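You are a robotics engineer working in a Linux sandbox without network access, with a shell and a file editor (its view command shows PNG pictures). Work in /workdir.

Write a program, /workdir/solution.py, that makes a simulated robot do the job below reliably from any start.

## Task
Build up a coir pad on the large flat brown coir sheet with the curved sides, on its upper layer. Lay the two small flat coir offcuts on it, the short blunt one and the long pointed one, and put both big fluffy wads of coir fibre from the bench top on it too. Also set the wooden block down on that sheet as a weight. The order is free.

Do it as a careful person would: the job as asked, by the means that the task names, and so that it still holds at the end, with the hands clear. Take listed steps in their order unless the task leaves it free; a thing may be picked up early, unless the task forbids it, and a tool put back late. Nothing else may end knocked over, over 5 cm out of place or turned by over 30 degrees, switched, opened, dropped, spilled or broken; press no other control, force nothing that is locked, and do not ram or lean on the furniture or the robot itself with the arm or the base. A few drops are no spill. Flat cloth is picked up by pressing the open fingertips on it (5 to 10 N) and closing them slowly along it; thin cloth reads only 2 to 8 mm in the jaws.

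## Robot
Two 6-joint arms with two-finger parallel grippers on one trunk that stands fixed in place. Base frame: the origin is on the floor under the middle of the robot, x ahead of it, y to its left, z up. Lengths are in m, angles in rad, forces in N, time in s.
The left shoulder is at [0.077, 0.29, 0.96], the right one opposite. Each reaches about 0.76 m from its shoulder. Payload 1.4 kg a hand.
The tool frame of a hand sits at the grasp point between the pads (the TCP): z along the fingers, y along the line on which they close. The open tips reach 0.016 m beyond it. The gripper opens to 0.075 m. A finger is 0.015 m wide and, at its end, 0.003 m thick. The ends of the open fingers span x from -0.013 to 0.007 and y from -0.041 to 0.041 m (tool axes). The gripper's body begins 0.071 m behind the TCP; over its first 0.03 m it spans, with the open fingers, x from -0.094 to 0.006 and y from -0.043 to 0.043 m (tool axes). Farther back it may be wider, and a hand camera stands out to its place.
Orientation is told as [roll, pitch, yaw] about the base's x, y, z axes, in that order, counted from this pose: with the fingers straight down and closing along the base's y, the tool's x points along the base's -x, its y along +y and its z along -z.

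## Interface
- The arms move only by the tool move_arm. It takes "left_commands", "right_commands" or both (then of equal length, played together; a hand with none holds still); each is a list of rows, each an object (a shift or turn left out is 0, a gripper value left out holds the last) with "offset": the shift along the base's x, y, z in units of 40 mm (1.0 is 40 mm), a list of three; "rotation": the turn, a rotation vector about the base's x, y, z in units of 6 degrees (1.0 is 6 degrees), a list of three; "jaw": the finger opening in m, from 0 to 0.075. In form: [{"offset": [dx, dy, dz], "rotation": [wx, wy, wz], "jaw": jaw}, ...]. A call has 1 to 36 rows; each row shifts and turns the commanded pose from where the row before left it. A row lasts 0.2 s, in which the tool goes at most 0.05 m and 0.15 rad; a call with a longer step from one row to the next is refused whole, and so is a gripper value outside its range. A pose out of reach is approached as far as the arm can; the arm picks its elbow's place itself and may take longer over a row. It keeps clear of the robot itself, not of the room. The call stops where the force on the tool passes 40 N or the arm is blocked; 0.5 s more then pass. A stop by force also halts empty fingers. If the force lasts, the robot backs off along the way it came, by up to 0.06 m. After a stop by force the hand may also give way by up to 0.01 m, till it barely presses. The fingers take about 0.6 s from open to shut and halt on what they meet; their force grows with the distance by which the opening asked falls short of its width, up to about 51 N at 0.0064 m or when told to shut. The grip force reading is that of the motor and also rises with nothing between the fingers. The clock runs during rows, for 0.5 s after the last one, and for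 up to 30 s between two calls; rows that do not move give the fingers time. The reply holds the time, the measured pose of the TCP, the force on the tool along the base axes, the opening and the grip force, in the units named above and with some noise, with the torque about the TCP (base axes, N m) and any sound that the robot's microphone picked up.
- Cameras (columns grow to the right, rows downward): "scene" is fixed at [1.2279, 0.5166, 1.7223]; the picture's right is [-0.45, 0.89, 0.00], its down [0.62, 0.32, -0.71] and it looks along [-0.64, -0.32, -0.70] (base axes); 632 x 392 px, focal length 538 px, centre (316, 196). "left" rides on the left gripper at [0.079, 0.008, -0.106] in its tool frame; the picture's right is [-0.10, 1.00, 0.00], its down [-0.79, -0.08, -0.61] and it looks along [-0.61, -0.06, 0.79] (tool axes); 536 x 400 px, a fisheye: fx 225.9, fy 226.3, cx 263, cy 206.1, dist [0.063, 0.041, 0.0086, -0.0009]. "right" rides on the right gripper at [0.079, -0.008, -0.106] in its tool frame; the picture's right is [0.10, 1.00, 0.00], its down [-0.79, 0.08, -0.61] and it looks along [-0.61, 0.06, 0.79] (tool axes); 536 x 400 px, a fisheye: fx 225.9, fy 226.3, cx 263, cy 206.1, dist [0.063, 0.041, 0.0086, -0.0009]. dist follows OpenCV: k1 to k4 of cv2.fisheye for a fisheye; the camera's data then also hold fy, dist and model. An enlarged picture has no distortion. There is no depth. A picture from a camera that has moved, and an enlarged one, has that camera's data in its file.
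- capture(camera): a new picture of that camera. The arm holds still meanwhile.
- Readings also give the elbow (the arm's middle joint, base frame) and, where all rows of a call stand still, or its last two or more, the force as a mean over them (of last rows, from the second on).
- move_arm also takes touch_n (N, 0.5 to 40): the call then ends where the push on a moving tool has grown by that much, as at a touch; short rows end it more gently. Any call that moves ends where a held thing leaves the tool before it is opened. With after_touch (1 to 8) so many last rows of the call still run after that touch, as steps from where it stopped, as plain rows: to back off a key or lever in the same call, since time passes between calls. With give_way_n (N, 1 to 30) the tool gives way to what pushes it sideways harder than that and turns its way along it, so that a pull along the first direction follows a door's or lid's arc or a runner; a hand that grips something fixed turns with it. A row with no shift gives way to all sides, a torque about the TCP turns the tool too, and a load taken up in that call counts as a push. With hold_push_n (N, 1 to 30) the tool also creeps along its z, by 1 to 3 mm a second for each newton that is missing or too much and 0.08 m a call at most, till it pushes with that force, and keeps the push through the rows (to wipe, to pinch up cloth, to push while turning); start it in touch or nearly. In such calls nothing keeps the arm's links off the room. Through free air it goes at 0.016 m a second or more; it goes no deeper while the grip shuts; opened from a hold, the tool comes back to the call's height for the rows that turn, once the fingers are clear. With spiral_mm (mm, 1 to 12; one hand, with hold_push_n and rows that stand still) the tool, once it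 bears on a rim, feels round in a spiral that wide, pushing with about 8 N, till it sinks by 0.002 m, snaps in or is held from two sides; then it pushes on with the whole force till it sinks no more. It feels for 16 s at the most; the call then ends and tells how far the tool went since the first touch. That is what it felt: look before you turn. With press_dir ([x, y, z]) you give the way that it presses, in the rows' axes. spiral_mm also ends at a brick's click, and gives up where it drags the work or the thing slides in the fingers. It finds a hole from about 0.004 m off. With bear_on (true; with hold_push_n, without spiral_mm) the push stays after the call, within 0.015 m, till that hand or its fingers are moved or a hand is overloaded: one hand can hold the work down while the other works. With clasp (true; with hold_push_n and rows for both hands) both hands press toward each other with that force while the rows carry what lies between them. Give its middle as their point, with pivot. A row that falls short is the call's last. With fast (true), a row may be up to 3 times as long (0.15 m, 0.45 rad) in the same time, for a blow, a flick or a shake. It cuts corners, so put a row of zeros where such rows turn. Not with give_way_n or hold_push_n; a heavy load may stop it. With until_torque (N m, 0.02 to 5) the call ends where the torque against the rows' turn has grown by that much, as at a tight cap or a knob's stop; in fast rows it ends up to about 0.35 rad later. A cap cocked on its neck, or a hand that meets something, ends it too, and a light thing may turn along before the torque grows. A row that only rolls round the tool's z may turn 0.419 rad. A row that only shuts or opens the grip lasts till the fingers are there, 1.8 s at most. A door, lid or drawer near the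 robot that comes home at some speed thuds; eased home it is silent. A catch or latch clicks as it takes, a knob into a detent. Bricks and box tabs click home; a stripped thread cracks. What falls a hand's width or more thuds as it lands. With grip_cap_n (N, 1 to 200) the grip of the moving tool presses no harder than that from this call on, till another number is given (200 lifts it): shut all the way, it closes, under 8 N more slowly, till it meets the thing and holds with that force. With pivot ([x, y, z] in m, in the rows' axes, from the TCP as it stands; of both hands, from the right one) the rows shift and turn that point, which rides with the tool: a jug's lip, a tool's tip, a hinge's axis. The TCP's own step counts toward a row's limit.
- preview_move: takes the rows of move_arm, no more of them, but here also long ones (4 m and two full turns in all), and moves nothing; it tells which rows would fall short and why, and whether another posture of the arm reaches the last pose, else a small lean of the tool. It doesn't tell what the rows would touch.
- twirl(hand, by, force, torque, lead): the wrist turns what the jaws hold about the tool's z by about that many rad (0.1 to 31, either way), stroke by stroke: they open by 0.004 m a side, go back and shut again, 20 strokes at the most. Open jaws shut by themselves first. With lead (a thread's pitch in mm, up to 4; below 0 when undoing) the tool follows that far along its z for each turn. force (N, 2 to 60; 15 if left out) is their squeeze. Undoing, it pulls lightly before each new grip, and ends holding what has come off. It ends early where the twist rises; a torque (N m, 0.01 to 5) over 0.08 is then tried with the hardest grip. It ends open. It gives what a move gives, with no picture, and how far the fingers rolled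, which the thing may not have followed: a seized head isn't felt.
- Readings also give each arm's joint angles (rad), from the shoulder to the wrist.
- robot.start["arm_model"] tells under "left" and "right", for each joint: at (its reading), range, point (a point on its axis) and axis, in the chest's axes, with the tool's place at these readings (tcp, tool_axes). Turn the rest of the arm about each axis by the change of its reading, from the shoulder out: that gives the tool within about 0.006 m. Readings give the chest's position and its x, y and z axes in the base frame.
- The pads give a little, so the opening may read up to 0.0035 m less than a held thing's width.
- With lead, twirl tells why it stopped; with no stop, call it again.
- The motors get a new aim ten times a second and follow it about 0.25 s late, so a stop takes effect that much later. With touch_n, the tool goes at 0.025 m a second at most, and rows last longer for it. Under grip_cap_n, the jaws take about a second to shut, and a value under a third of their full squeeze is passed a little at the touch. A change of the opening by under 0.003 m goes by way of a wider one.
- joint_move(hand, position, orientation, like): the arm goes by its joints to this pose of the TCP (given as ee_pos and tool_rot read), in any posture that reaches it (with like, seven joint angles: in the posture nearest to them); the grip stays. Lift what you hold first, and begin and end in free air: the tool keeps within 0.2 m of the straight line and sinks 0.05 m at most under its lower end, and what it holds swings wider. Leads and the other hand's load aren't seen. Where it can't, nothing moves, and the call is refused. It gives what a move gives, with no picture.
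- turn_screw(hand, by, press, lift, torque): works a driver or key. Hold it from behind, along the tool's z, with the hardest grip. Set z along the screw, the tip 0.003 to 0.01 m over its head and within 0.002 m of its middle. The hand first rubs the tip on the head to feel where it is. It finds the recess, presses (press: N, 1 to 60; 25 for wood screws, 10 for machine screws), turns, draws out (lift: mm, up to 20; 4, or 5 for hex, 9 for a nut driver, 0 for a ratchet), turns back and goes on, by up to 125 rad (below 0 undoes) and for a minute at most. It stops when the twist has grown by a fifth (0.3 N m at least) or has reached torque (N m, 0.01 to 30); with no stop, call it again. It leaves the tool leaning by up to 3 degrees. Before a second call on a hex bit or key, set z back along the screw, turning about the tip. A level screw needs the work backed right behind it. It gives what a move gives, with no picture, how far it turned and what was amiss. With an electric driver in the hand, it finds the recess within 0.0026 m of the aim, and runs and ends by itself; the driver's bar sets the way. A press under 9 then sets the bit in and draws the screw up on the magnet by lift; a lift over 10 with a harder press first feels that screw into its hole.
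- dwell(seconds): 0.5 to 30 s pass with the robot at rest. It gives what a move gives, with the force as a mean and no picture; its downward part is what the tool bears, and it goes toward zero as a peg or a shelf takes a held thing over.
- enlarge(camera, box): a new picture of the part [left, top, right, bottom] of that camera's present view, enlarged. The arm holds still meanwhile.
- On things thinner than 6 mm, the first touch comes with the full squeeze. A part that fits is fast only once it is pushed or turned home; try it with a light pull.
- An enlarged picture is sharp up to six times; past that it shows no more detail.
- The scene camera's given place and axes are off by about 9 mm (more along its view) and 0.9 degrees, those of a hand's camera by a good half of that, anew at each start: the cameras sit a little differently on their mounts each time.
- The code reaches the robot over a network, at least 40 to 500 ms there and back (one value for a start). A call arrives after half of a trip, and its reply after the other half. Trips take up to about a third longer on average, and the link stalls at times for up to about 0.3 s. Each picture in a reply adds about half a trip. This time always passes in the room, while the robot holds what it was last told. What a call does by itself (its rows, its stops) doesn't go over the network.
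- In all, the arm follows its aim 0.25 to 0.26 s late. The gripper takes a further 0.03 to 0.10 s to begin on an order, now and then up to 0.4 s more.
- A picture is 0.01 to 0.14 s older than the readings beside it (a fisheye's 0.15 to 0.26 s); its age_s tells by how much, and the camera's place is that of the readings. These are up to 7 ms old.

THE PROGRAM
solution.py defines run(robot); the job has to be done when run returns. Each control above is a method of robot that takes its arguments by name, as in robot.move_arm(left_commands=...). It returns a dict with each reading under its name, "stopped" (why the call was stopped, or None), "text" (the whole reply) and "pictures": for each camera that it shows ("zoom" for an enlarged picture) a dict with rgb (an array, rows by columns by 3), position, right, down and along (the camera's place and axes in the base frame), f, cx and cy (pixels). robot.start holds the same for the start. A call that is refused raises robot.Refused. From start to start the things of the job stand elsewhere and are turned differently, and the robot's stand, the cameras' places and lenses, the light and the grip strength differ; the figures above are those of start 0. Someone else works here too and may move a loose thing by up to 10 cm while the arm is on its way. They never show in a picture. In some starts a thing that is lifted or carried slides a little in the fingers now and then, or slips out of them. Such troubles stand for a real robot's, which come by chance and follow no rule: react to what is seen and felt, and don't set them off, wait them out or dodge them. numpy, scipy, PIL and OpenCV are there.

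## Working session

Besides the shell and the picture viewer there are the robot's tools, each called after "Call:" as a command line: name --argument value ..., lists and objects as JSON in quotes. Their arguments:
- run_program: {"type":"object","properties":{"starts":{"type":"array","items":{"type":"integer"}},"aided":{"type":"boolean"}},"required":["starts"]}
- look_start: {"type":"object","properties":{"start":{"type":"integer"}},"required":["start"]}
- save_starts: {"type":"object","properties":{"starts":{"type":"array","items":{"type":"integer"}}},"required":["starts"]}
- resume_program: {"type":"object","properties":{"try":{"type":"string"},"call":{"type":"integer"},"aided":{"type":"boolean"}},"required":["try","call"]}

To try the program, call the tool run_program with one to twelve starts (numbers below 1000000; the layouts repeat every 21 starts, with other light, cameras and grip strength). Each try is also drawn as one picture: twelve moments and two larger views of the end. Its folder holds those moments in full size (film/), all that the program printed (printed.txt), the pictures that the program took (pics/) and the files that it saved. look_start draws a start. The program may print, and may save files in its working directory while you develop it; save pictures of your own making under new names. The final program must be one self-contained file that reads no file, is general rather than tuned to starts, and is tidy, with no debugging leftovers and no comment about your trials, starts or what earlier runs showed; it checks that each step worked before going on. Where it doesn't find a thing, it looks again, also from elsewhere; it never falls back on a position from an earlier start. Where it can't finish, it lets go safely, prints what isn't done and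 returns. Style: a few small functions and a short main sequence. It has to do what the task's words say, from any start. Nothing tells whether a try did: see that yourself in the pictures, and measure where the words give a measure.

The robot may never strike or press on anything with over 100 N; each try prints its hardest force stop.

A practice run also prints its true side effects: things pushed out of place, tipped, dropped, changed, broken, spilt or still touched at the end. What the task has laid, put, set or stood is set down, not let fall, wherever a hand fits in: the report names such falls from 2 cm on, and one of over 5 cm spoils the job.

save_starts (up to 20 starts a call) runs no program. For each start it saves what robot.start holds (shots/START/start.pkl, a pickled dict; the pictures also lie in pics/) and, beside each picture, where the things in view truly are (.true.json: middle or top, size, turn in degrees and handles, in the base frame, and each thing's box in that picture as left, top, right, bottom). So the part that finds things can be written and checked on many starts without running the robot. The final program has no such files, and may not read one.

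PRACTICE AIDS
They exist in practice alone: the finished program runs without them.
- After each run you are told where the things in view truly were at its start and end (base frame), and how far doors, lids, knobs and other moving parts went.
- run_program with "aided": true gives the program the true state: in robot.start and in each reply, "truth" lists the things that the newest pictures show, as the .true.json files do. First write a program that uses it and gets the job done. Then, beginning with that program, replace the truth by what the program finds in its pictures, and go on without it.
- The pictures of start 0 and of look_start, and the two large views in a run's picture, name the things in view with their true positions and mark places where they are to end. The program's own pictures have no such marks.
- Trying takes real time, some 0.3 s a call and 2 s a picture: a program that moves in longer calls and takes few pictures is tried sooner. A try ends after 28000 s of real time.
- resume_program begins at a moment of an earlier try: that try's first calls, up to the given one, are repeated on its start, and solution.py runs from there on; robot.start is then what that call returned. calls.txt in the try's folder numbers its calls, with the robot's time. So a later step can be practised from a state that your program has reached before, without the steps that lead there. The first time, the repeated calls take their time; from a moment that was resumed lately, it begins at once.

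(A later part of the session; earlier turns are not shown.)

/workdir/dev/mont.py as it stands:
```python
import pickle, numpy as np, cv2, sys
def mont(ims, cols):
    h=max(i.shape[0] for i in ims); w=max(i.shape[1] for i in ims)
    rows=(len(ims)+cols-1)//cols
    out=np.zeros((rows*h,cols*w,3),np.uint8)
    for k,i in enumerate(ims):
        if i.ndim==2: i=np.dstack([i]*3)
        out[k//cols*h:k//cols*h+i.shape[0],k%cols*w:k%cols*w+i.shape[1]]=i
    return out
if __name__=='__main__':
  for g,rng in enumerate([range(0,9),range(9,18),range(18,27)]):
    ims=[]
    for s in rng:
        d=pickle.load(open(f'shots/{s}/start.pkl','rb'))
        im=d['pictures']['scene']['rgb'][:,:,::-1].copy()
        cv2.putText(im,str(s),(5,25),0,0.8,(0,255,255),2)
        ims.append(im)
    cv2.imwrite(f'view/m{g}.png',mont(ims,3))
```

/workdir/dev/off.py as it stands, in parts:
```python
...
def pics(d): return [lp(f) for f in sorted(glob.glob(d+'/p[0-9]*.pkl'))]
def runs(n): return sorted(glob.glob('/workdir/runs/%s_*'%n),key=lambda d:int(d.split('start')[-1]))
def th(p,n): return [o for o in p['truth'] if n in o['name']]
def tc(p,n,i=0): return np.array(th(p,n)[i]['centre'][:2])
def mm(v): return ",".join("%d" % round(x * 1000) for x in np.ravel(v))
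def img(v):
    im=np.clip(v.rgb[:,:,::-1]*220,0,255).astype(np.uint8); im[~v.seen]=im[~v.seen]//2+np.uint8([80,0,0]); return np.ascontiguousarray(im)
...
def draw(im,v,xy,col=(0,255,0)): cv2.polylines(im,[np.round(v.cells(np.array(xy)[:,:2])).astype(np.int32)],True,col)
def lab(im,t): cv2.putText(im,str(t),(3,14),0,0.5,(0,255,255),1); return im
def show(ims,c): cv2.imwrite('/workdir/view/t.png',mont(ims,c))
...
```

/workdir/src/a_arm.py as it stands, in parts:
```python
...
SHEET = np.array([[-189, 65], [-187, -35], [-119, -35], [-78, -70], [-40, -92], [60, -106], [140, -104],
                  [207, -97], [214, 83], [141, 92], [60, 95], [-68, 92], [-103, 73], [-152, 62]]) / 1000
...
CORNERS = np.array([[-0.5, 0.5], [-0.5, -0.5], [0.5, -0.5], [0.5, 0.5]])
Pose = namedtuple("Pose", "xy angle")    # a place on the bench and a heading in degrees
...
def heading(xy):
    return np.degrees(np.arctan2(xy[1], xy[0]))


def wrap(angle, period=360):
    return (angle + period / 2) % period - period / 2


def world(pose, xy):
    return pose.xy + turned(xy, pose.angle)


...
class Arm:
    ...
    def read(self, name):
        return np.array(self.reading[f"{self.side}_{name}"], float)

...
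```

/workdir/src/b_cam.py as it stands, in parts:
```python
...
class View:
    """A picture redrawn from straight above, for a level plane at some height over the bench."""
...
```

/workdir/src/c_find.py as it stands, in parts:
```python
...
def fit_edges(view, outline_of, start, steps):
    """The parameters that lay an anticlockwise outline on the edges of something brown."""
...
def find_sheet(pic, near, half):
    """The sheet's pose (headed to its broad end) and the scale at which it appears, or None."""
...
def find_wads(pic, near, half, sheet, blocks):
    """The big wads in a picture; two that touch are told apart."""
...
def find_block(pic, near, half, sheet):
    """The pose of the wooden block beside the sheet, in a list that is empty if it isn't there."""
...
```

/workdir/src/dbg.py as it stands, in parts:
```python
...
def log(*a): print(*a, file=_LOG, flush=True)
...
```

Call:
run_program --starts '[1,19,9]' --aided true

```text
start 1: the program ran to its end; ended at 144 s after 86 calls; force stops 0; side effects: none; picture: runs/026_start1/film.png
truly, at the start (base frame, m): narrow coir offcut middle [0.43, -0.3, 0.751], its own corners [[0.388, -0.296, 0.751], [0.4, -0.327, 0.751], [0.468, -0.303, 0.751], [0.464, -0.276, 0.751]], 100% lying open; pale coir ply middle [0.465, -0.079, 0.752], its own corners [[0.296, -0.015, 0.752], [0.299, -0.114, 0.752], [0.632, -0.176, 0.752], [0.637, 0.007, 0.752]], 100% lying open; pointed coir offcut middle [0.317, -0.232, 0.751], its own corners [[0.239, -0.234, 0.751], [0.239, -0.24, 0.751], [0.397, -0.233, 0.751], [0.392, -0.204, 0.751]], 100% lying open; coir wad middle [0.433, 0.113, 0.77]; coir wad middle [0.601, 0.132, 0.763]; wooden pressing block middle [0.53, 0.337, 0.77], turned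 116.0 degrees; long coir sheet middle [0.475, -0.079, 0.751], its own corners [[0.276, -0.014, 0.751], [0.278, -0.114, 0.751], [0.672, -0.176, 0.751], [0.679, 0.004, 0.751]], 100% lying open
truly, at the end (base frame, m): narrow coir offcut middle [0.43, -0.3, 0.751], its own corners [[0.388, -0.296, 0.751], [0.4, -0.327, 0.751], [0.468, -0.303, 0.751], [0.464, -0.276, 0.751]], 100% lying open; pale coir ply middle [0.463, -0.078, 0.752], its own corners [[0.294, -0.015, 0.752], [0.297, -0.113, 0.752], [0.63, -0.174, 0.752], [0.635, 0.009, 0.752]], 100% lying open; pointed coir offcut middle [0.317, -0.232, 0.751], its own corners [[0.239, -0.234, 0.751], [0.239, -0.24, 0.751], [0.397, -0.233, 0.751], [0.392, -0.204, 0.751]], 100% lying open; coir wad middle [0.361, -0.046, 0.772]; coir wad middle [0.571, -0.086, 0.765]; wooden pressing block middle [0.53, 0.337, 0.77], turned 116.0 degrees; stapler arm middle [0.395, 0.548, 0.788], turned to -0.0 degrees (shut 0.0, open 5.0); black stapler middle [0.395, 0.55, 0.77], turned -82.0 degrees; plywood glue board middle [0.57, 0.535, 0.754], turned -90.0 degrees; wooden stirring stick middle [0.56, 0.635, 0.753], turned 2.0 degrees
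truly, parts that move: stapler arm turns from 0 (shut) to 5 (open) degrees: -0 at the start, -0 to -0 on the way, -0 at the end

start 19: the program ran to its end; ended at 155 s after 89 calls; force stops 0; side effects: none; picture: runs/026_start19/film.png
truly, at the start (base frame, m): narrow coir offcut middle [0.48, -0.3, 0.751], its own corners [[0.438, -0.296, 0.751], [0.45, -0.327, 0.751], [0.518, -0.303, 0.751], [0.514, -0.276, 0.751]], 100% lying open; pale coir ply middle [0.515, -0.079, 0.752], its own corners [[0.346, -0.015, 0.752], [0.349, -0.114, 0.752], [0.682, -0.176, 0.752], [0.687, 0.007, 0.752]], 100% lying open; pointed coir offcut middle [0.367, -0.232, 0.751], its own corners [[0.289, -0.234, 0.751], [0.289, -0.24, 0.751], [0.447, -0.233, 0.751], [0.442, -0.204, 0.751]], 100% lying open; coir wad middle [0.483, 0.113, 0.77]; coir wad middle [0.651, 0.132, 0.763]; wooden pressing block middle [0.558, 0.373, 0.77], turned 89.0 degrees; long coir sheet middle [0.525, -0.079, 0.751], its own corners [[0.326, -0.014, 0.751], [0.328, -0.114, 0.751], [0.722, -0.176, 0.751], [0.729, 0.004, 0.751]], 100% lying open; stapler arm middle [0.445, 0.548, 0.788], turned to -0.0 degrees (shut 0.0, open 5.0); black stapler middle [0.445, 0.55, 0.77], turned -82.0 degrees
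truly, at the end (base frame, m): narrow coir offcut middle [0.48, -0.3, 0.751], its own corners [[0.438, -0.296, 0.751], [0.45, -0.327, 0.751], [0.518, -0.303, 0.751], [0.514, -0.276, 0.751]], 100% lying open; pale coir ply middle [0.517, -0.077, 0.752], its own corners [[0.343, -0.028, 0.752], [0.354, -0.127, 0.752], [0.692, -0.158, 0.752], [0.681, 0.025, 0.752]], 100% lying open; pointed coir offcut middle [0.367, -0.232, 0.751], its own corners [[0.289, -0.234, 0.751], [0.289, -0.24, 0.751], [0.447, -0.233, 0.751], [0.442, -0.204, 0.751]], 100% lying open; coir wad middle [0.426, -0.061, 0.772]; coir wad middle [0.626, -0.068, 0.765]; wooden pressing block middle [0.558, 0.373, 0.77], turned 89.0 degrees; stapler arm middle [0.445, 0.548, 0.788], turned to -0.0 degrees (shut 0.0, open 5.0); black stapler middle [0.445, 0.55, 0.77], turned -82.0 degrees; plywood glue board middle [0.62, 0.535, 0.754], turned -90.0 degrees
truly, parts that move: stapler arm turns from 0 (shut) to 5 (open) degrees: -0 at the start, -0 to -0 on the way, -0 at the end

start 9: the program ran to its end; ended at 194 s after 100 calls; force stops 0; side effects: none; picture: runs/026_start9/film.png
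truly, at the start (base frame, m): narrow coir offcut middle [0.43, -0.35, 0.751], its own corners [[0.388, -0.346, 0.751], [0.4, -0.377, 0.751], [0.468, -0.353, 0.751], [0.464, -0.326, 0.751]], 100% lying open; pale coir ply middle [0.465, -0.129, 0.752], its own corners [[0.296, -0.065, 0.752], [0.299, -0.164, 0.752], [0.632, -0.226, 0.752], [0.637, -0.043, 0.752]], 100% lying open; pointed coir offcut middle [0.317, -0.282, 0.751], its own corners [[0.239, -0.284, 0.751], [0.239, -0.29, 0.751], [0.397, -0.283, 0.751], [0.392, -0.254, 0.751]], 100% lying open; coir wad middle [0.433, 0.063, 0.77]; coir wad middle [0.601, 0.082, 0.763]; wooden pressing block middle [0.737, 0.218, 0.77], turned -137.0 degrees; long coir sheet middle [0.475, -0.129, 0.751], its own corners [[0.276, -0.064, 0.751], [0.278, -0.164, 0.751], [0.672, -0.226, 0.751], [0.679, -0.046, 0.751]], 100% lying open
truly, at the end (base frame, m): narrow coir offcut middle [0.43, -0.35, 0.751], its own corners [[0.388, -0.346, 0.751], [0.4, -0.377, 0.751], [0.468, -0.353, 0.751], [0.464, -0.326, 0.751]], 100% lying open; pale coir ply middle [0.451, -0.113, 0.752], its own corners [[0.281, -0.055, 0.752], [0.286, -0.154, 0.752], [0.621, -0.205, 0.752], [0.621, -0.021, 0.752]], 100% lying open; pointed coir offcut middle [0.317, -0.282, 0.751], its own corners [[0.239, -0.284, 0.751], [0.239, -0.29, 0.751], [0.397, -0.283, 0.751], [0.392, -0.254, 0.751]], 100% lying open; coir wad middle [0.363, -0.104, 0.772]; coir wad middle [0.58, -0.113, 0.765]; wooden pressing block middle [0.737, 0.218, 0.77], turned -137.0 degrees; stapler arm middle [0.395, 0.498, 0.788], turned to -0.0 degrees (shut 0.0, open 5.0); black stapler middle [0.395, 0.5, 0.77], turned -82.0 degrees; plywood glue board middle [0.57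, 0.485, 0.754], turned -90.0 degrees; wooden stirring stick middle [0.56, 0.585, 0.753], turned 2.0 degrees; long coir sheet middle [0.462, -0.113, 0.751], its own corners [[0.261, -0.054, 0.75], [0.265, -0.154, 0.751], [0.661, -0.204, 0.751], [0.662, -0.023, 0.751]], 100% lying open; kitchen scale middle [0.48, 0.71, 0.759], turned 90.0 degrees
truly, parts that move: stapler arm turns from 0 (shut) to 5 (open) degrees: -0 at the start, -0 to -0 on the way, -0 at the end
```

```bash
cd /workdir && cat > dev/lg.sh <<'E'
#!/bin/bash
# lg.sh dir from to
sed -n "/$2/,/$3/p" $1/log.txt | python -c "
import sys,re
t=sys.stdin.read().replace('\n        ',' || ').replace('_play2<','')
t=re.sub(r' M \[[^\]]*\]','',t); t=re.sub(r' +',' ',t)
print(t)"
E
chmod +x dev/lg.sh; for s in 1 19; do dev/lg.sh runs/026_start$s '## *grip' 'shake_off<put'; done; cat runs/026*/res.txt | grep tries
```

```text
## grip 0.009 454,155,778 [-12. -28. -25.]
l move<via 9 t 60.6 450,158,901 [-11. -26.9 -23.6] F [-0.6, 0.0, -3.0] g 0.0086 18.3 || ply 465,-79 0 | coir wad 445,114,880 low 857 
l move<via 9 t 63.0 388,0,916 [ -1.6 -24. -20.5] F [-6.6, 6.3, -1.9] g 0.0086 17.8 || ply 465,-79 0 | coir wad 374,-45,884 low 855 
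l move<via 4 t 64.3 389,0,884 [ -0.6 -22.3 -20.2] F [-2.1, 2.7, 0.6] g 0.0084 17.7 || ply 465,-79 0 | coir wad 376,-44,849 low 818 
l move<via 3 t 65.5 389,0,861 [ -0.7 -22.1 -20. ] F [-0.4, 1.1, 1.8] g 0.0084 17.2 || ply 465,-79 0 | coir wad 375,-43,826 low 794 
l move<via 2 t 66.5 387,1,840 [ -0.8 -21.7 -19.7] F [1.0, -1.8, 2.1] g 0.0084 17.3 || ply 465,-79 0 | coir wad 373,-42,804 low 771 
l move<via 2 t 67.5 388,0,821 [ -1. -21.9 -20.3] F [-0.3, 0.7, 2.2] g 0.0086 17.4 || ply 465,-79 0 | coir wad 374,-45,790 low 765 
l move<via 2 t 68.5 388,0,802 [ -1. -21.9 -20.3] F [-0.9, 0.5, 3.5] g 0.0084 17.1 || ply 465,-79 0 | coir wad 374,-47,781 low 767 
l move<put_wad 2 t 69.5 390,-2,788 [ -1.5 -22.5 -20.8] F [2.2, -0.3, 4.1] g 0.0084 16.4 || ply 465,-79 0 | coir wad 375,-49,774 low 758 
## release 0.0084 390,-2,788 [ -1. -22. -21.]
l release<_release2 8 t 73.2 389,0,782 [ -1.5 -22.2 -20.3] F [-2.2, 2.8, 1.8] g 0.075 0.1 || ply 465,-79 0 | coir wad 369,-50,775 low 765 
l move<via 5 t 74.8 373,14,821 [ -1.1 -21.6 -19.4] F [3.4, -2.5, -1.3] g 0.075 0.1 || ply 465,-79 0 | coir wad 363,-47,772 low 767 
l shake_off<put_wad 3 t 80.8 371,15,820 [ -1. -21.2 -18.9] F [0.8, -0.5, -1.5] g 0.0 0.0 
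## grip 0.0066 588,118,773 [-20. 26. -28.]
l move<via 10 t 116.6 585,117,894 [-18. 24.9 -32.7] F [11.2, -5.7, 0.2] g 0.0066 19.1 || ply 465,-79 0 | coir wad 610,126,886 low 867 
l move<via 10 t 119.2 547,-61,924 [-78.2 29.7 -33.1] F [-8.5, 6.5, -2.8] g 0.0062 17.5 || ply 465,-79 0 | coir wad 574,-85,916 low 899 
l move<via 1 t 120.0 543,-66,909 [-80.1 25.9 -32.3] F [-9.0, 5.2, -1.7] g 0.0062 17.6 || ply 465,-79 0 | coir wad 566,-92,898 low 882 
l move<via 3 t 121.4 544,-63,881 [-80.6 24.3 -30.3] F [-10.6, 7.1, -0.4] g 0.0062 17.2 || ply 465,-79 0 | coir wad 567,-89,868 low 855 
l move<via 2 t 122.3 544,-65,864 [-79.9 24.1 -30.8] F [4.5, -3.4, 1.8] g 0.0062 17.0 || ply 465,-79 0 | coir wad 568,-90,850 low 837 
l move<via 2 t 123.3 542,-62,834 [-81. 21.8 -27.6] F [-4.4, 2.7, 1.3] g 0.0062 16.9 || ply 465,-79 0 | coir wad 564,-86,818 low 810 
l move<via 2 t 124.3 546,-64,826 [-80.8 22.3 -28.3] F [-2.7, 2.5, 1.0] g 0.0062 17.0 || ply 465,-79 0 | coir wad 569,-89,810 low 801 
l move<via 3 t 125.4 545,-63,798 [-81. 21.9 -27.8] F [-1.4, -0.2, 2.3] g 0.0062 17.0 || ply 465,-79 0 | coir wad 568,-87,782 low 773 
l move<put_wad 2 t 126.4 545,-63,785 [-80.9 22.2 -28. ] F [-3.1, 1.2, 2.1] g 0.0062 17.3 || ply 465,-79 0 | coir wad 569,-87,771 low 768 
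## release 0.0062 545,-63,785 [-81. 22. -28.]
l release<_release2 8 t 129.2 546,-64,785 [-80.9 22.3 -28.2] F [0.4, 0.2, 2.0] g 0.075 0.0 || ply 465,-79 0 | coir wad 573,-89,765 low 755 
l move<via 4 t 130.5 529,-48,812 [-81.1 21.7 -27.5] F [8.1, -7.0, -0.8] g 0.075 0.0 || ply 463,-78 0 | coir wad 571,-86,765 low 756 
l shake_off<put_wad 3 t 136.1 526,-46,812 [-81.4 21. -26.5] F [-0.9, 0.9, -1.3] g 0.0 0.0 

## grip 0.0097 492,155,764 [ -5. -25. -24.]
l move<via 10 t 66.9 474,165,878 [ -2.5 -21.7 -18.5] F [-1.0, 0.0, -2.6] g 0.0097 18.7 || ply 515,-79 0 | coir wad 475,133,865 low 852 
l move<via 3 t 68.1 492,158,907 [ -4.3 -24. -23.1] F [-1.2, -0.2, -3.7] g 0.0097 19.2 || ply 515,-79 0 | coir wad 494,125,894 low 885 
l move<via 10 t 70.7 429,-29,923 [ -1.2 -21.2 -22.4] F [-6.3, 4.6, -1.4] g 0.0097 19.4 || ply 515,-79 0 | coir wad 436,-55,904 low 891 
l move<via 4 t 72.3 426,-30,884 [ 0.8 -21.6 -20.1] F [1.8, -2.6, 2.3] g 0.0097 19.0 || ply 515,-79 0 | coir wad 431,-57,864 low 850 
l move<via 2 t 73.3 426,-28,860 [ 0.9 -22.2 -20.2] F [-0.2, -1.0, 1.8] g 0.0097 19.0 || ply 515,-79 0 | coir wad 431,-55,842 low 828 
l move<via 2 t 74.3 426,-28,838 [ 0.8 -21.7 -19.7] F [2.6, -2.4, 1.7] g 0.0097 18.9 || ply 515,-79 0 | coir wad 431,-54,820 low 806 
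l move<via 2 t 75.4 426,-28,822 [ 0.3 -22.4 -20.2] F [-2.8, 0.7, 1.1] g 0.0097 18.7 || ply 515,-79 0 | coir wad 431,-54,803 low 790 
l move<via 2 t 76.5 426,-27,798 [ 0.7 -21.7 -19.4] F [-0.4, -0.4, 0.9] g 0.0097 18.8 || ply 515,-79 0 | coir wad 430,-53,781 low 770 
l move<put_wad 2 t 77.5 429,-31,790 [ -0. -23. -21.1] F [3.3, -2.0, 2.3] g 0.0096 18.7 || ply 516,-80 0 | coir wad 434,-56,778 low 766 
l move<put_wad 1 t 78.3 428,-29,787 [ 0.1 -22.8 -20.9] F [-1.3, 1.0, 3.1] g 0.0096 18.4 || ply 516,-80 0 | coir wad 433,-55,777 low 764 
## release 0.0096 428,-29,787 [ 0. -23. -21.]
l release<_release2 8 t 80.8 425,-27,783 [ 0.6 -22.3 -19.8] F [-0.4, 1.2, 3.0] g 0.0748 0.1 || ply 522,-88 3 | coir wad 433,-70,772 low 766 
l move<via 5 t 82.4 409,-13,816 [ 1. -21.4 -18.8] F [5.7, -5.7, -2.1] g 0.0748 0.1 || ply 522,-88 3 | coir wad 433,-69,772 low 766 
l shake_off<put_wad 3 t 88.0 407,-9,814 [ 1.2 -20.3 -18.6] F [2.4, -1.7, -0.5] g 0.0005 0.1 
## grip 0.0097 635,105,767 [-19. 24. -32.]
l move<via 10 t 123.6 618,107,863 [-19.5 22. -33. ] F [-1.4, 1.1, -2.0] g 0.0092 13.3 || ply 522,-88 3 | coir wad 645,131,845 low 826 
l move<via 4 t 125.0 636,105,912 [-16.2 23.2 -39.2] F [-10.1, 5.1, -3.4] g 0.0054 14.2 || ply 522,-88 3 | coir wad 671,133,888 low 839 
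l move<via 10 t 127.8 590,-83,925 [-75.6 24.6 -40. ] F [-5.1, 3.3, -1.2] g 0.0054 13.7 || ply 522,-88 3 | coir wad 629,-88,901 low 852 
l move<via 4 t 129.3 585,-85,883 [-79.1 23.9 -34.9] F [-11.5, 10.6, -1.0] g 0.0054 14.3 || ply 522,-88 3 | coir wad 624,-88,857 low 815 
l move<via 2 t 130.3 587,-84,860 [-78.9 23.9 -34.2] F [1.3, -0.8, 1.8] g 0.0054 13.7 || ply 522,-88 3 | coir wad 625,-87,834 low 793 
l move<via 2 t 131.3 587,-84,837 [-78.8 24.1 -34. ] F [4.4, -3.4, 2.0] g 0.0054 14.5 || ply 522,-88 3 | coir wad 625,-86,810 low 770 
l move<via 2 t 132.4 587,-83,819 [-79.4 22.4 -31.9] F [-7.7, 7.1, 0.3] g 0.0054 14.0 || ply 522,-88 3 | coir wad 623,-84,792 low 756 
l move<via 2 t 133.4 588,-85,805 [-79.4 22.2 -32.3] F [-8.5, 7.2, 2.2] g 0.0054 13.4 || ply 523,-88 3 | coir wad 625,-85,781 low 758 
l move<put_wad 2 t 134.4 591,-87,791 [-78.8 23.1 -33.5] F [5.5, -5.5, 0.8] g 0.0054 13.9 || ply 523,-88 3 | coir wad 627,-86,769 low 763 
l move<put_wad 1 t 135.2 589,-87,786 [-79.3 22.4 -32.8] F [1.2, -1.5, 2.1] g 0.0055 14.3 || ply 523,-88 3 | coir wad 626,-86,768 low 763 
## release 0.0055 589,-87,786 [-79. 22. -33.]
l release<_release2 8 t 137.5 592,-86,784 [-79.1 22.7 -32.9] F [-2.2, 1.1, 2.1] g 0.0749 0.1 || ply 531,-86 4 | coir wad 644,-84,765 low 756 
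l move<via 5 t 139.1 564,-63,801 [-80.5 19.6 -28.9] F [6.5, -6.5, -1.3] g 0.075 0.0 || ply 517,-77 5 | coir wad 626,-68,765 low 756 
l move<via 3 t 140.5 570,-65,821 [-79.7 21. -30.9] F [-3.1, 2.6, -1.4] g 0.075 0.1 || ply 517,-77 5 | coir wad 626,-68,765 low 756 
l shake_off<put_wad 3 t 146.3 571,-66,826 [-79.6 21.1 -31.3] F [0.6, -0.7, -1.2] g 0.0 0.0 

first wad tries 1 t 88.0 p10 ply 465,-79 0 | poi -148,-153,-1 1.00 | nar -35,-221,-1 1.00 | wad -102,32,20 | wad 136,211,11 | blo 65,416,18 y116 t0
second wad tries 1 t 139.7 p13 ply 463,-78 0 | poi -147,-153,-1 1.00 | nar -34,-222,-1 1.00 | wad -102,32,20 | wad 108,-8,13 | blo 69,415,18 y116 t0
first wad tries 1 t 95.8 p10 ply 522,-88 3 | poi -161,-137,-1 1.00 | nar -52,-210,-1 1.00 | wad -88,24,20 | wad 139,214,11 | blo 57,459,18 y89 t0
second wad tries 1 t 149.9 p13 ply 517,-77 5 | poi -164,-141,-1 1.00 | nar -57,-219,-1 1.00 | wad -89,24,20 | wad 109,-1,13 | blo 82,444,18 y89 t0
first wad tries 1 t 119.0 p10 ply 455,-124 -1 | poi -134,-161,-1 1.00 | nar -19,-227,-1 1.00 | wad -88,12,20 | wad 141,210,11 | blo 273,349,18 y-137 t0
second wad tries 1 t 187.8 p13 ply 451,-113 2 | poi -140,-164,-1 1.00 | nar -29,-236,-1 1.00 | wad -88,12,20 | wad 129,-4,13 | blo 297,321,18 y-137 t0
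```

```bash
cd /workdir/dev && cat > t1.py <<'E'
from off import *
ims=[]
for d in runs('025'):
    if d.endswith('t9'): continue
    P=[p for p in pics(d) if 'set_block' in p['who'] or 'home_in' in p['who']][-5:]
    for p in P:
        ims.append(lab(cv2.resize(np.ascontiguousarray(p['rgb'][:,:,::-1]),None,fx=.6,fy=.6),p['file'][-16:]))
        sheet=Pose(tc(p,'coir ply'),0)
        b=th(p,'block')[0]
        f=find_block(p,tc(p,'block'),0.18,sheet)
        print(p['file'][-16:],p['who'],[ (mm(x.xy-tc(p,'block')),round(wrap(x.angle-b['yaw'],180))) for x in f])
show(ims,5)
E
python t1.py
```

```text
_start1/p015.pkl _picture2<look<home_in [('-1,4', -1)]
_start1/p016.pkl _picture2<set_block<attempt [('16,-30', 1)]
_start1/p017.pkl _picture2<set_block<attempt []
_start1/p018.pkl _picture2<set_block<attempt []
_start1/p019.pkl _picture2<look<set_block []
_start4/p015.pkl _picture2<look<home_in [('1,2', 0)]
_start4/p016.pkl _picture2<set_block<attempt [('4,1', -1)]
_start4/p017.pkl _picture2<set_block<attempt []
_start4/p018.pkl _picture2<set_block<attempt []
_start4/p019.pkl _picture2<look<set_block []
_start7/p015.pkl _picture2<look<home_in [('-3,6', 0)]
_start7/p016.pkl _picture2<set_block<attempt [('-10,-11', 1)]
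_start7/p017.pkl _picture2<set_block<attempt []
_start7/p018.pkl _picture2<set_block<attempt []
_start7/p019.pkl _picture2<look<set_block []
start19/p015.pkl _picture2<look<home_in [('-5,10', 5)]
start19/p016.pkl _picture2<set_block<attempt []
start19/p017.pkl _picture2<set_block<attempt []
start19/p018.pkl _picture2<set_block<attempt []
start19/p019.pkl _picture2<look<set_block []
```

View /workdir/view/t.png

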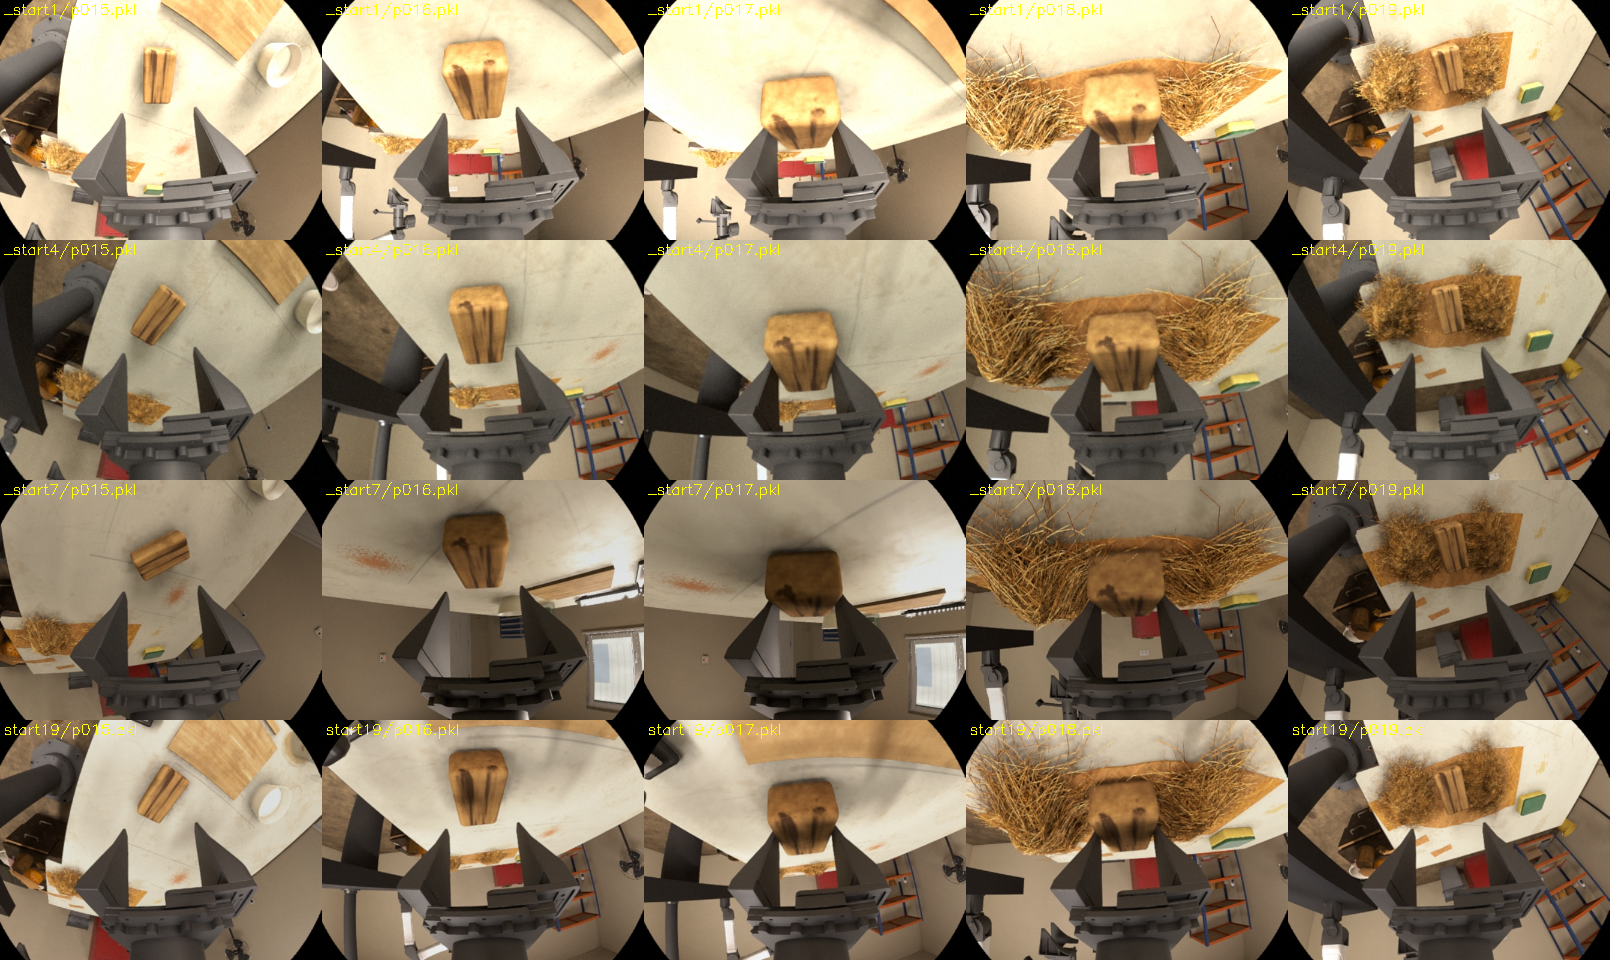

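```bash
cd /workdir/dev && cat > t2.py <<'E'
from off import *
def plypose(p):
    o=th(p,'coir ply')[0]; c=np.array(o['own_corners']); return Pose(np.array(o['centre'][:2]),heading(c[2]+c[3]-c[0]-c[1])+3.4)
def refit(pic,sheet):
    x = fit_edges(View(pic, sheet.xy, 0.28), lambda x: world(Pose(x[:2], x[2]), SHEET), np.array([*sheet.xy, sheet.angle]), [0.006, 0.006, 3])
    return Pose(x[:2],x[2])
ims=[]
for d in runs('025')+runs('026'):
    P=pics(d); p0=[p for p in P if 'view_sheet' in p['who']][-1]
    (xy,a),sc=find_sheet(p0,tc(p0,'coir ply'),0.4); eye=p0['position']; s0=Pose(eye[:2]+(xy-eye[:2])/sc,a)
    out=[d[-8:],mm(s0.xy-plypose(p0).xy),round(a,1)]; s=s0
    for p in P:
        if p['who'].endswith(('look<put_wad','look<set_block')):
            t=plypose(p); f=find_sheet(p,s.xy,0.4); s=refit(p,s)
            out+=['|',mm(s.xy-t.xy),round(s.angle-t.angle,1),'(',f and (mm(f[0].xy-t.xy),round(f[0].angle-t.angle),round(float(f[1]),2)),')']
            v=View(p,s.xy,0.26,0.002,0.02); im=img(v); draw(im,v,world(s,SHEET))
            for w in find_wads(p,s.xy,0.3,s,[]):
                h=cv2.convexHull(world(w,w.points).astype(np.float32))[:,0]; draw(im,v,h,(0,0,255)); draw(im,v,w.xy+CORNERS*0.006,(0,0,255))
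            for o in th(p,'wad'): draw(im,v,np.array(o['centre'][:2])+CORNERS*0.006,(255,255,0))
            ims.append(lab(im,p['file'][-16:]))
    print(*out)
show(ims,6)
E
python t2.py
```

```text
5_start1 2,10 -1.2 | 7,11 -0.6 ( ('6,11', -1, 1.0) ) | 3,9 -1.1 ( ('2,9', -1, 1.0) ) | 3,9 -0.9 ( ('2,9', -1, 1.01) )
5_start4 4,2 -1.5 | 4,3 -1.4 ( ('4,3', -1, 1.0) ) | 6,8 -0.9 ( ('8,7', -1, 0.99) ) | 4,3 -1.2 ( ('4,3', -1, 1.0) )
5_start7 -1,-1 -0.6 | -2,0 -0.3 ( ('-1,0', 0, 1.0) ) | 0,1 -0.8 ( ('1,1', -1, 1.0) ) | -2,0 -0.6 ( ('-1,0', -1, 1.0) )
5_start9 -6,-14 1.1 | -14,-6 1.1 ( ('-11,-7', 2, 0.98) ) | -3,-14 1.0 ( ('-4,-14', 1, 1.01) )
_start19 -8,-14 0.6 | -6,-9 0.1 ( ('-4,-9', 0, 0.99) ) | -8,-19 1.7 ( ('-8,-19', 2, 1.01) ) | -7,-12 0.7 ( ('-6,-12', 1, 0.99) )
6_start1 2,10 -1.0 | 6,12 -0.7 ( ('5,13', -1, 1.0) ) | 2,10 -1.1 ( ('3,10', -1, 1.0) )
6_start9 -6,-15 1.2 | -12,-8 1.9 ( ('-9,-8', 2, 0.98) ) | 1,-13 1.3 ( ('0,-13', 1, 1.01) )
_start19 -8,-13 0.5 | -5,-10 -0.2 ( ('-4,-10', 0, 0.99) ) | -8,-17 1.2 ( ('-12,-18', 1, 1.02) )
```

View /workdir/view/t.png

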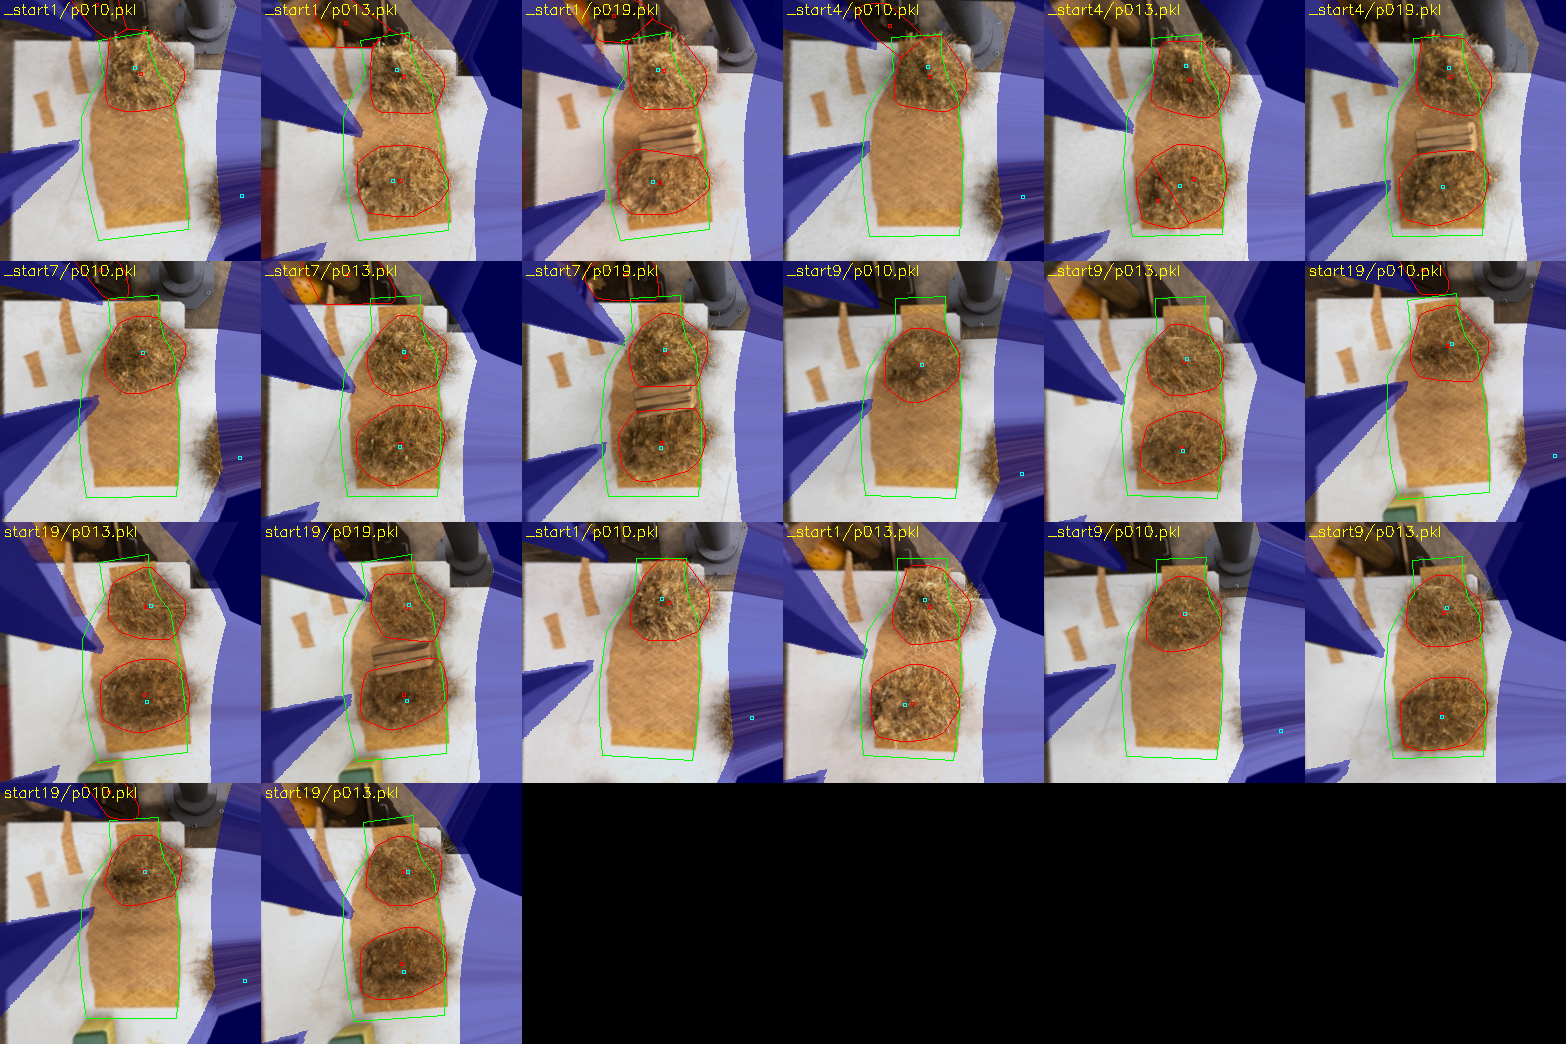

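```bash
cd /workdir && for s in 19 7; do sed -n '/picture 15/,/picture 19/p' runs/025_start$s/log.txt | sed 's/_play2<//; s/ M \[[^]]*\]//' | cut -c1-130; done
```

```text
picture 15 _picture2<look<home_in
l move<via 10 t 150.7 567,394,859 [-84.4   1.5 -32.3] F [-3.2, -3.7, -2.8] g 0.0747 0.0  
l move<travel 2 t 151.8 541,384,813 [-86.1  -4.1 -33.2] F [8.8, 3.5, 1.4] g 0.0747 0.1  
l move<travel 1 t 152.6 551,387,819 [-86.2  -0.4 -32.4] F [2.5, 1.4, -0.8] g 0.0747 0.0  
l move<travel 1 t 153.4 552,388,822 [-86.3  -0.1 -32.2] F [-8.2, -2.7, -1.4] g 0.0747 0.2  
picture 16 _picture2<set_block<attempt
l move<set_block 5 t 156.4 558,390,789 [-86.3   1.6 -31.7] F [1.2, 0.2, 1.8] g 0.0747 0.1  
l move<set_block 2 t 157.4 552,388,774 [-86.3  -0.3 -32. ] F [-2.7, -0.3, 1.3] g 0.0747 0.1  
l grip<_grip2 3 t 158.8 553,388,775 [-86.3  -0.1 -31.9] F [-1.4, 0.1, 1.5] g 0.0582 54.0  
##    grip 0.0582 553,388,775 [-86.  -0. -32.]
picture 17 _picture2<set_block<attempt
l move<via 3 t 161.3 546,387,791 [-86.4  -2.3 -31.9] F [-2.6, -0.3, -4.1] g 0.0579 52.8  
l move<via 2 t 162.4 552,389,806 [-86.3  -0.6 -31.8] F [2.9, 1.2, -3.9] g 0.0579 52.4  
l move<set_block 18 t 166.6 498,39,820 [-79.9   1.1 -27.8] F [-8.9, 4.7, -2.0] g 0.0576 51.5  
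l move<set_block 1 t 167.4 501,31,814 [-79.    0.7 -31.8] F [3.8, -1.8, -0.4] g 0.0576 51.3  
l move<set_block 5 t 169.1 520,-58,809 [-78.7  -0.1 -32.1] F [-10.4, 7.5, -1.7] g 0.0576 51.3  
l move<set_block 1 t 169.9 518,-63,811 [-79.1  -0.2 -31.8] F [4.8, -2.7, -1.5] g 0.0576 51.3  
l move<set_block 3 t 171.1 519,-65,795 [-79.2   0.1 -32.2] F [0.8, 0.8, 0.8] g 0.0576 51.6  
l move<set_block 1 t 171.9 521,-69,791 [-79.5   0.6 -33.9] F [7.6, -3.8, 1.7] g 0.0576 51.0  
l move<set_block 1 t 172.8 521,-67,791 [-79.5   0.6 -33.4] F [-2.7, 2.0, 1.0] g 0.0576 51.1  
l move<set_block 1 t 173.6 520,-66,791 [-79.3   0.6 -33. ] F [4.1, -2.0, 2.3] g 0.0576 50.9  
l press<set_block 10 t 176.2 520,-65,790 [-79.3   0.4 -32.7] F [-0.4, 0.3, 3.3] g 0.0576 51.2  
picture 18 _picture2<set_block<attempt
##    release 0.0576 520,-65,790 [-79.   0. -33.]
l release<_release2 8 t 179.9 514,-56,775 [-79.2  -0.3 -30. ] F [-2.3, 2.1, 0.8] g 0.075 0.0  
l move<via 6 t 181.8 512,-53,846 [-79.2  -1.2 -28.9] F [-1.5, 1.4, -2.0] g 0.075 0.1  
l move<via 1 t 182.6 513,-54,866 [-79.2  -0.7 -29.6] F [-3.6, 2.1, -1.6] g 0.075 0.0  
l move<travel 6 t 184.4 467,-26,954 [-89.6  13.5 -11.8] F [7.2, -7.1, 2.1] g 0.075 0.1  
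picture 19 _picture2<look<set_block
picture 15 _picture2<look<home_in
l move<via 22 t 149.6 655,295,855 [ 46.8  -2.6 -44.6] F [-6.6, 2.4, -0.4] g 0.075 0.1  
l move<travel 2 t 150.6 654,292,821 [ 47.    0.1 -40.3] F [-3.8, -0.1, 0.1] g 0.075 0.1  
picture 16 _picture2<set_block<attempt
l move<set_block 5 t 153.5 656,293,778 [ 47.   -0.2 -40. ] F [0.0, -0.1, 2.5] g 0.075 0.0  
l grip<_grip2 3 t 154.9 657,292,778 [ 46.9  -0.7 -40.2] F [5.9, -1.3, 1.6] g 0.058 55.8  
##    grip 0.058 657,292,778 [ 47.  -1. -40.]
picture 17 _picture2<set_block<attempt
l move<via 3 t 157.5 645,293,783 [ 47.    1.9 -38. ] F [-6.7, 1.8, -2.9] g 0.058 55.5  
l move<via 3 t 158.7 656,291,804 [ 46.7  -0.1 -39.3] F [1.1, -1.2, -3.2] g 0.058 55.9  
l move<set_block 18 t 162.9 513,118,828 [-79.7  -2.6 -38.6] F [-9.7, 1.2, -2.5] g 0.058 55.3  
l move<set_block 2 t 164.0 506,113,804 [-80.9  -0.7 -39.4] F [5.2, 0.0, -1.8] g 0.058 55.9  
l move<set_block 6 t 165.8 524,10,815 [-81.2   0.7 -41.1] F [-9.6, 3.4, -1.2] g 0.058 55.3  
l move<set_block 1 t 166.6 522,13,808 [-80.7  -0.1 -39.8] F [-8.3, 3.2, -0.4] g 0.058 55.3  
l move<set_block 3 t 167.9 524,12,791 [-80.6   0.1 -40. ] F [-2.9, 1.6, 0.1] g 0.058 56.2  
l move<set_block 1 t 168.7 523,12,786 [-80.7   0.1 -40.1] F [1.5, 0.3, 1.0] g 0.058 55.6  
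l press<set_block 10 t 171.3 526,10,785 [-80.7   0.8 -40.9] F [-0.8, 0.6, 2.4] g 0.058 56.0  
picture 18 _picture2<set_block<attempt
##    release 0.058 526,10,784 [-81.   1. -41.]
l release<_release2 8 t 175.4 526,10,785 [-80.5   0.5 -40.9] F [0.1, 0.4, 0.4] g 0.0747 0.1  
l move<via 6 t 177.3 523,12,838 [-80.7   0.2 -40.5] F [-2.7, 0.7, -2.5] g 0.0747 0.0  
l move<via 2 t 178.4 528,9,864 [-80.4   0.8 -41. ] F [9.8, -3.3, -0.3] g 0.0747 0.0  
l move<travel 8 t 180.7 471,31,959 [-88.6  14.1  -9.8] F [-4.4, 3.4, -3.0] g 0.0747 0.0  
picture 19 _picture2<look<set_block
```

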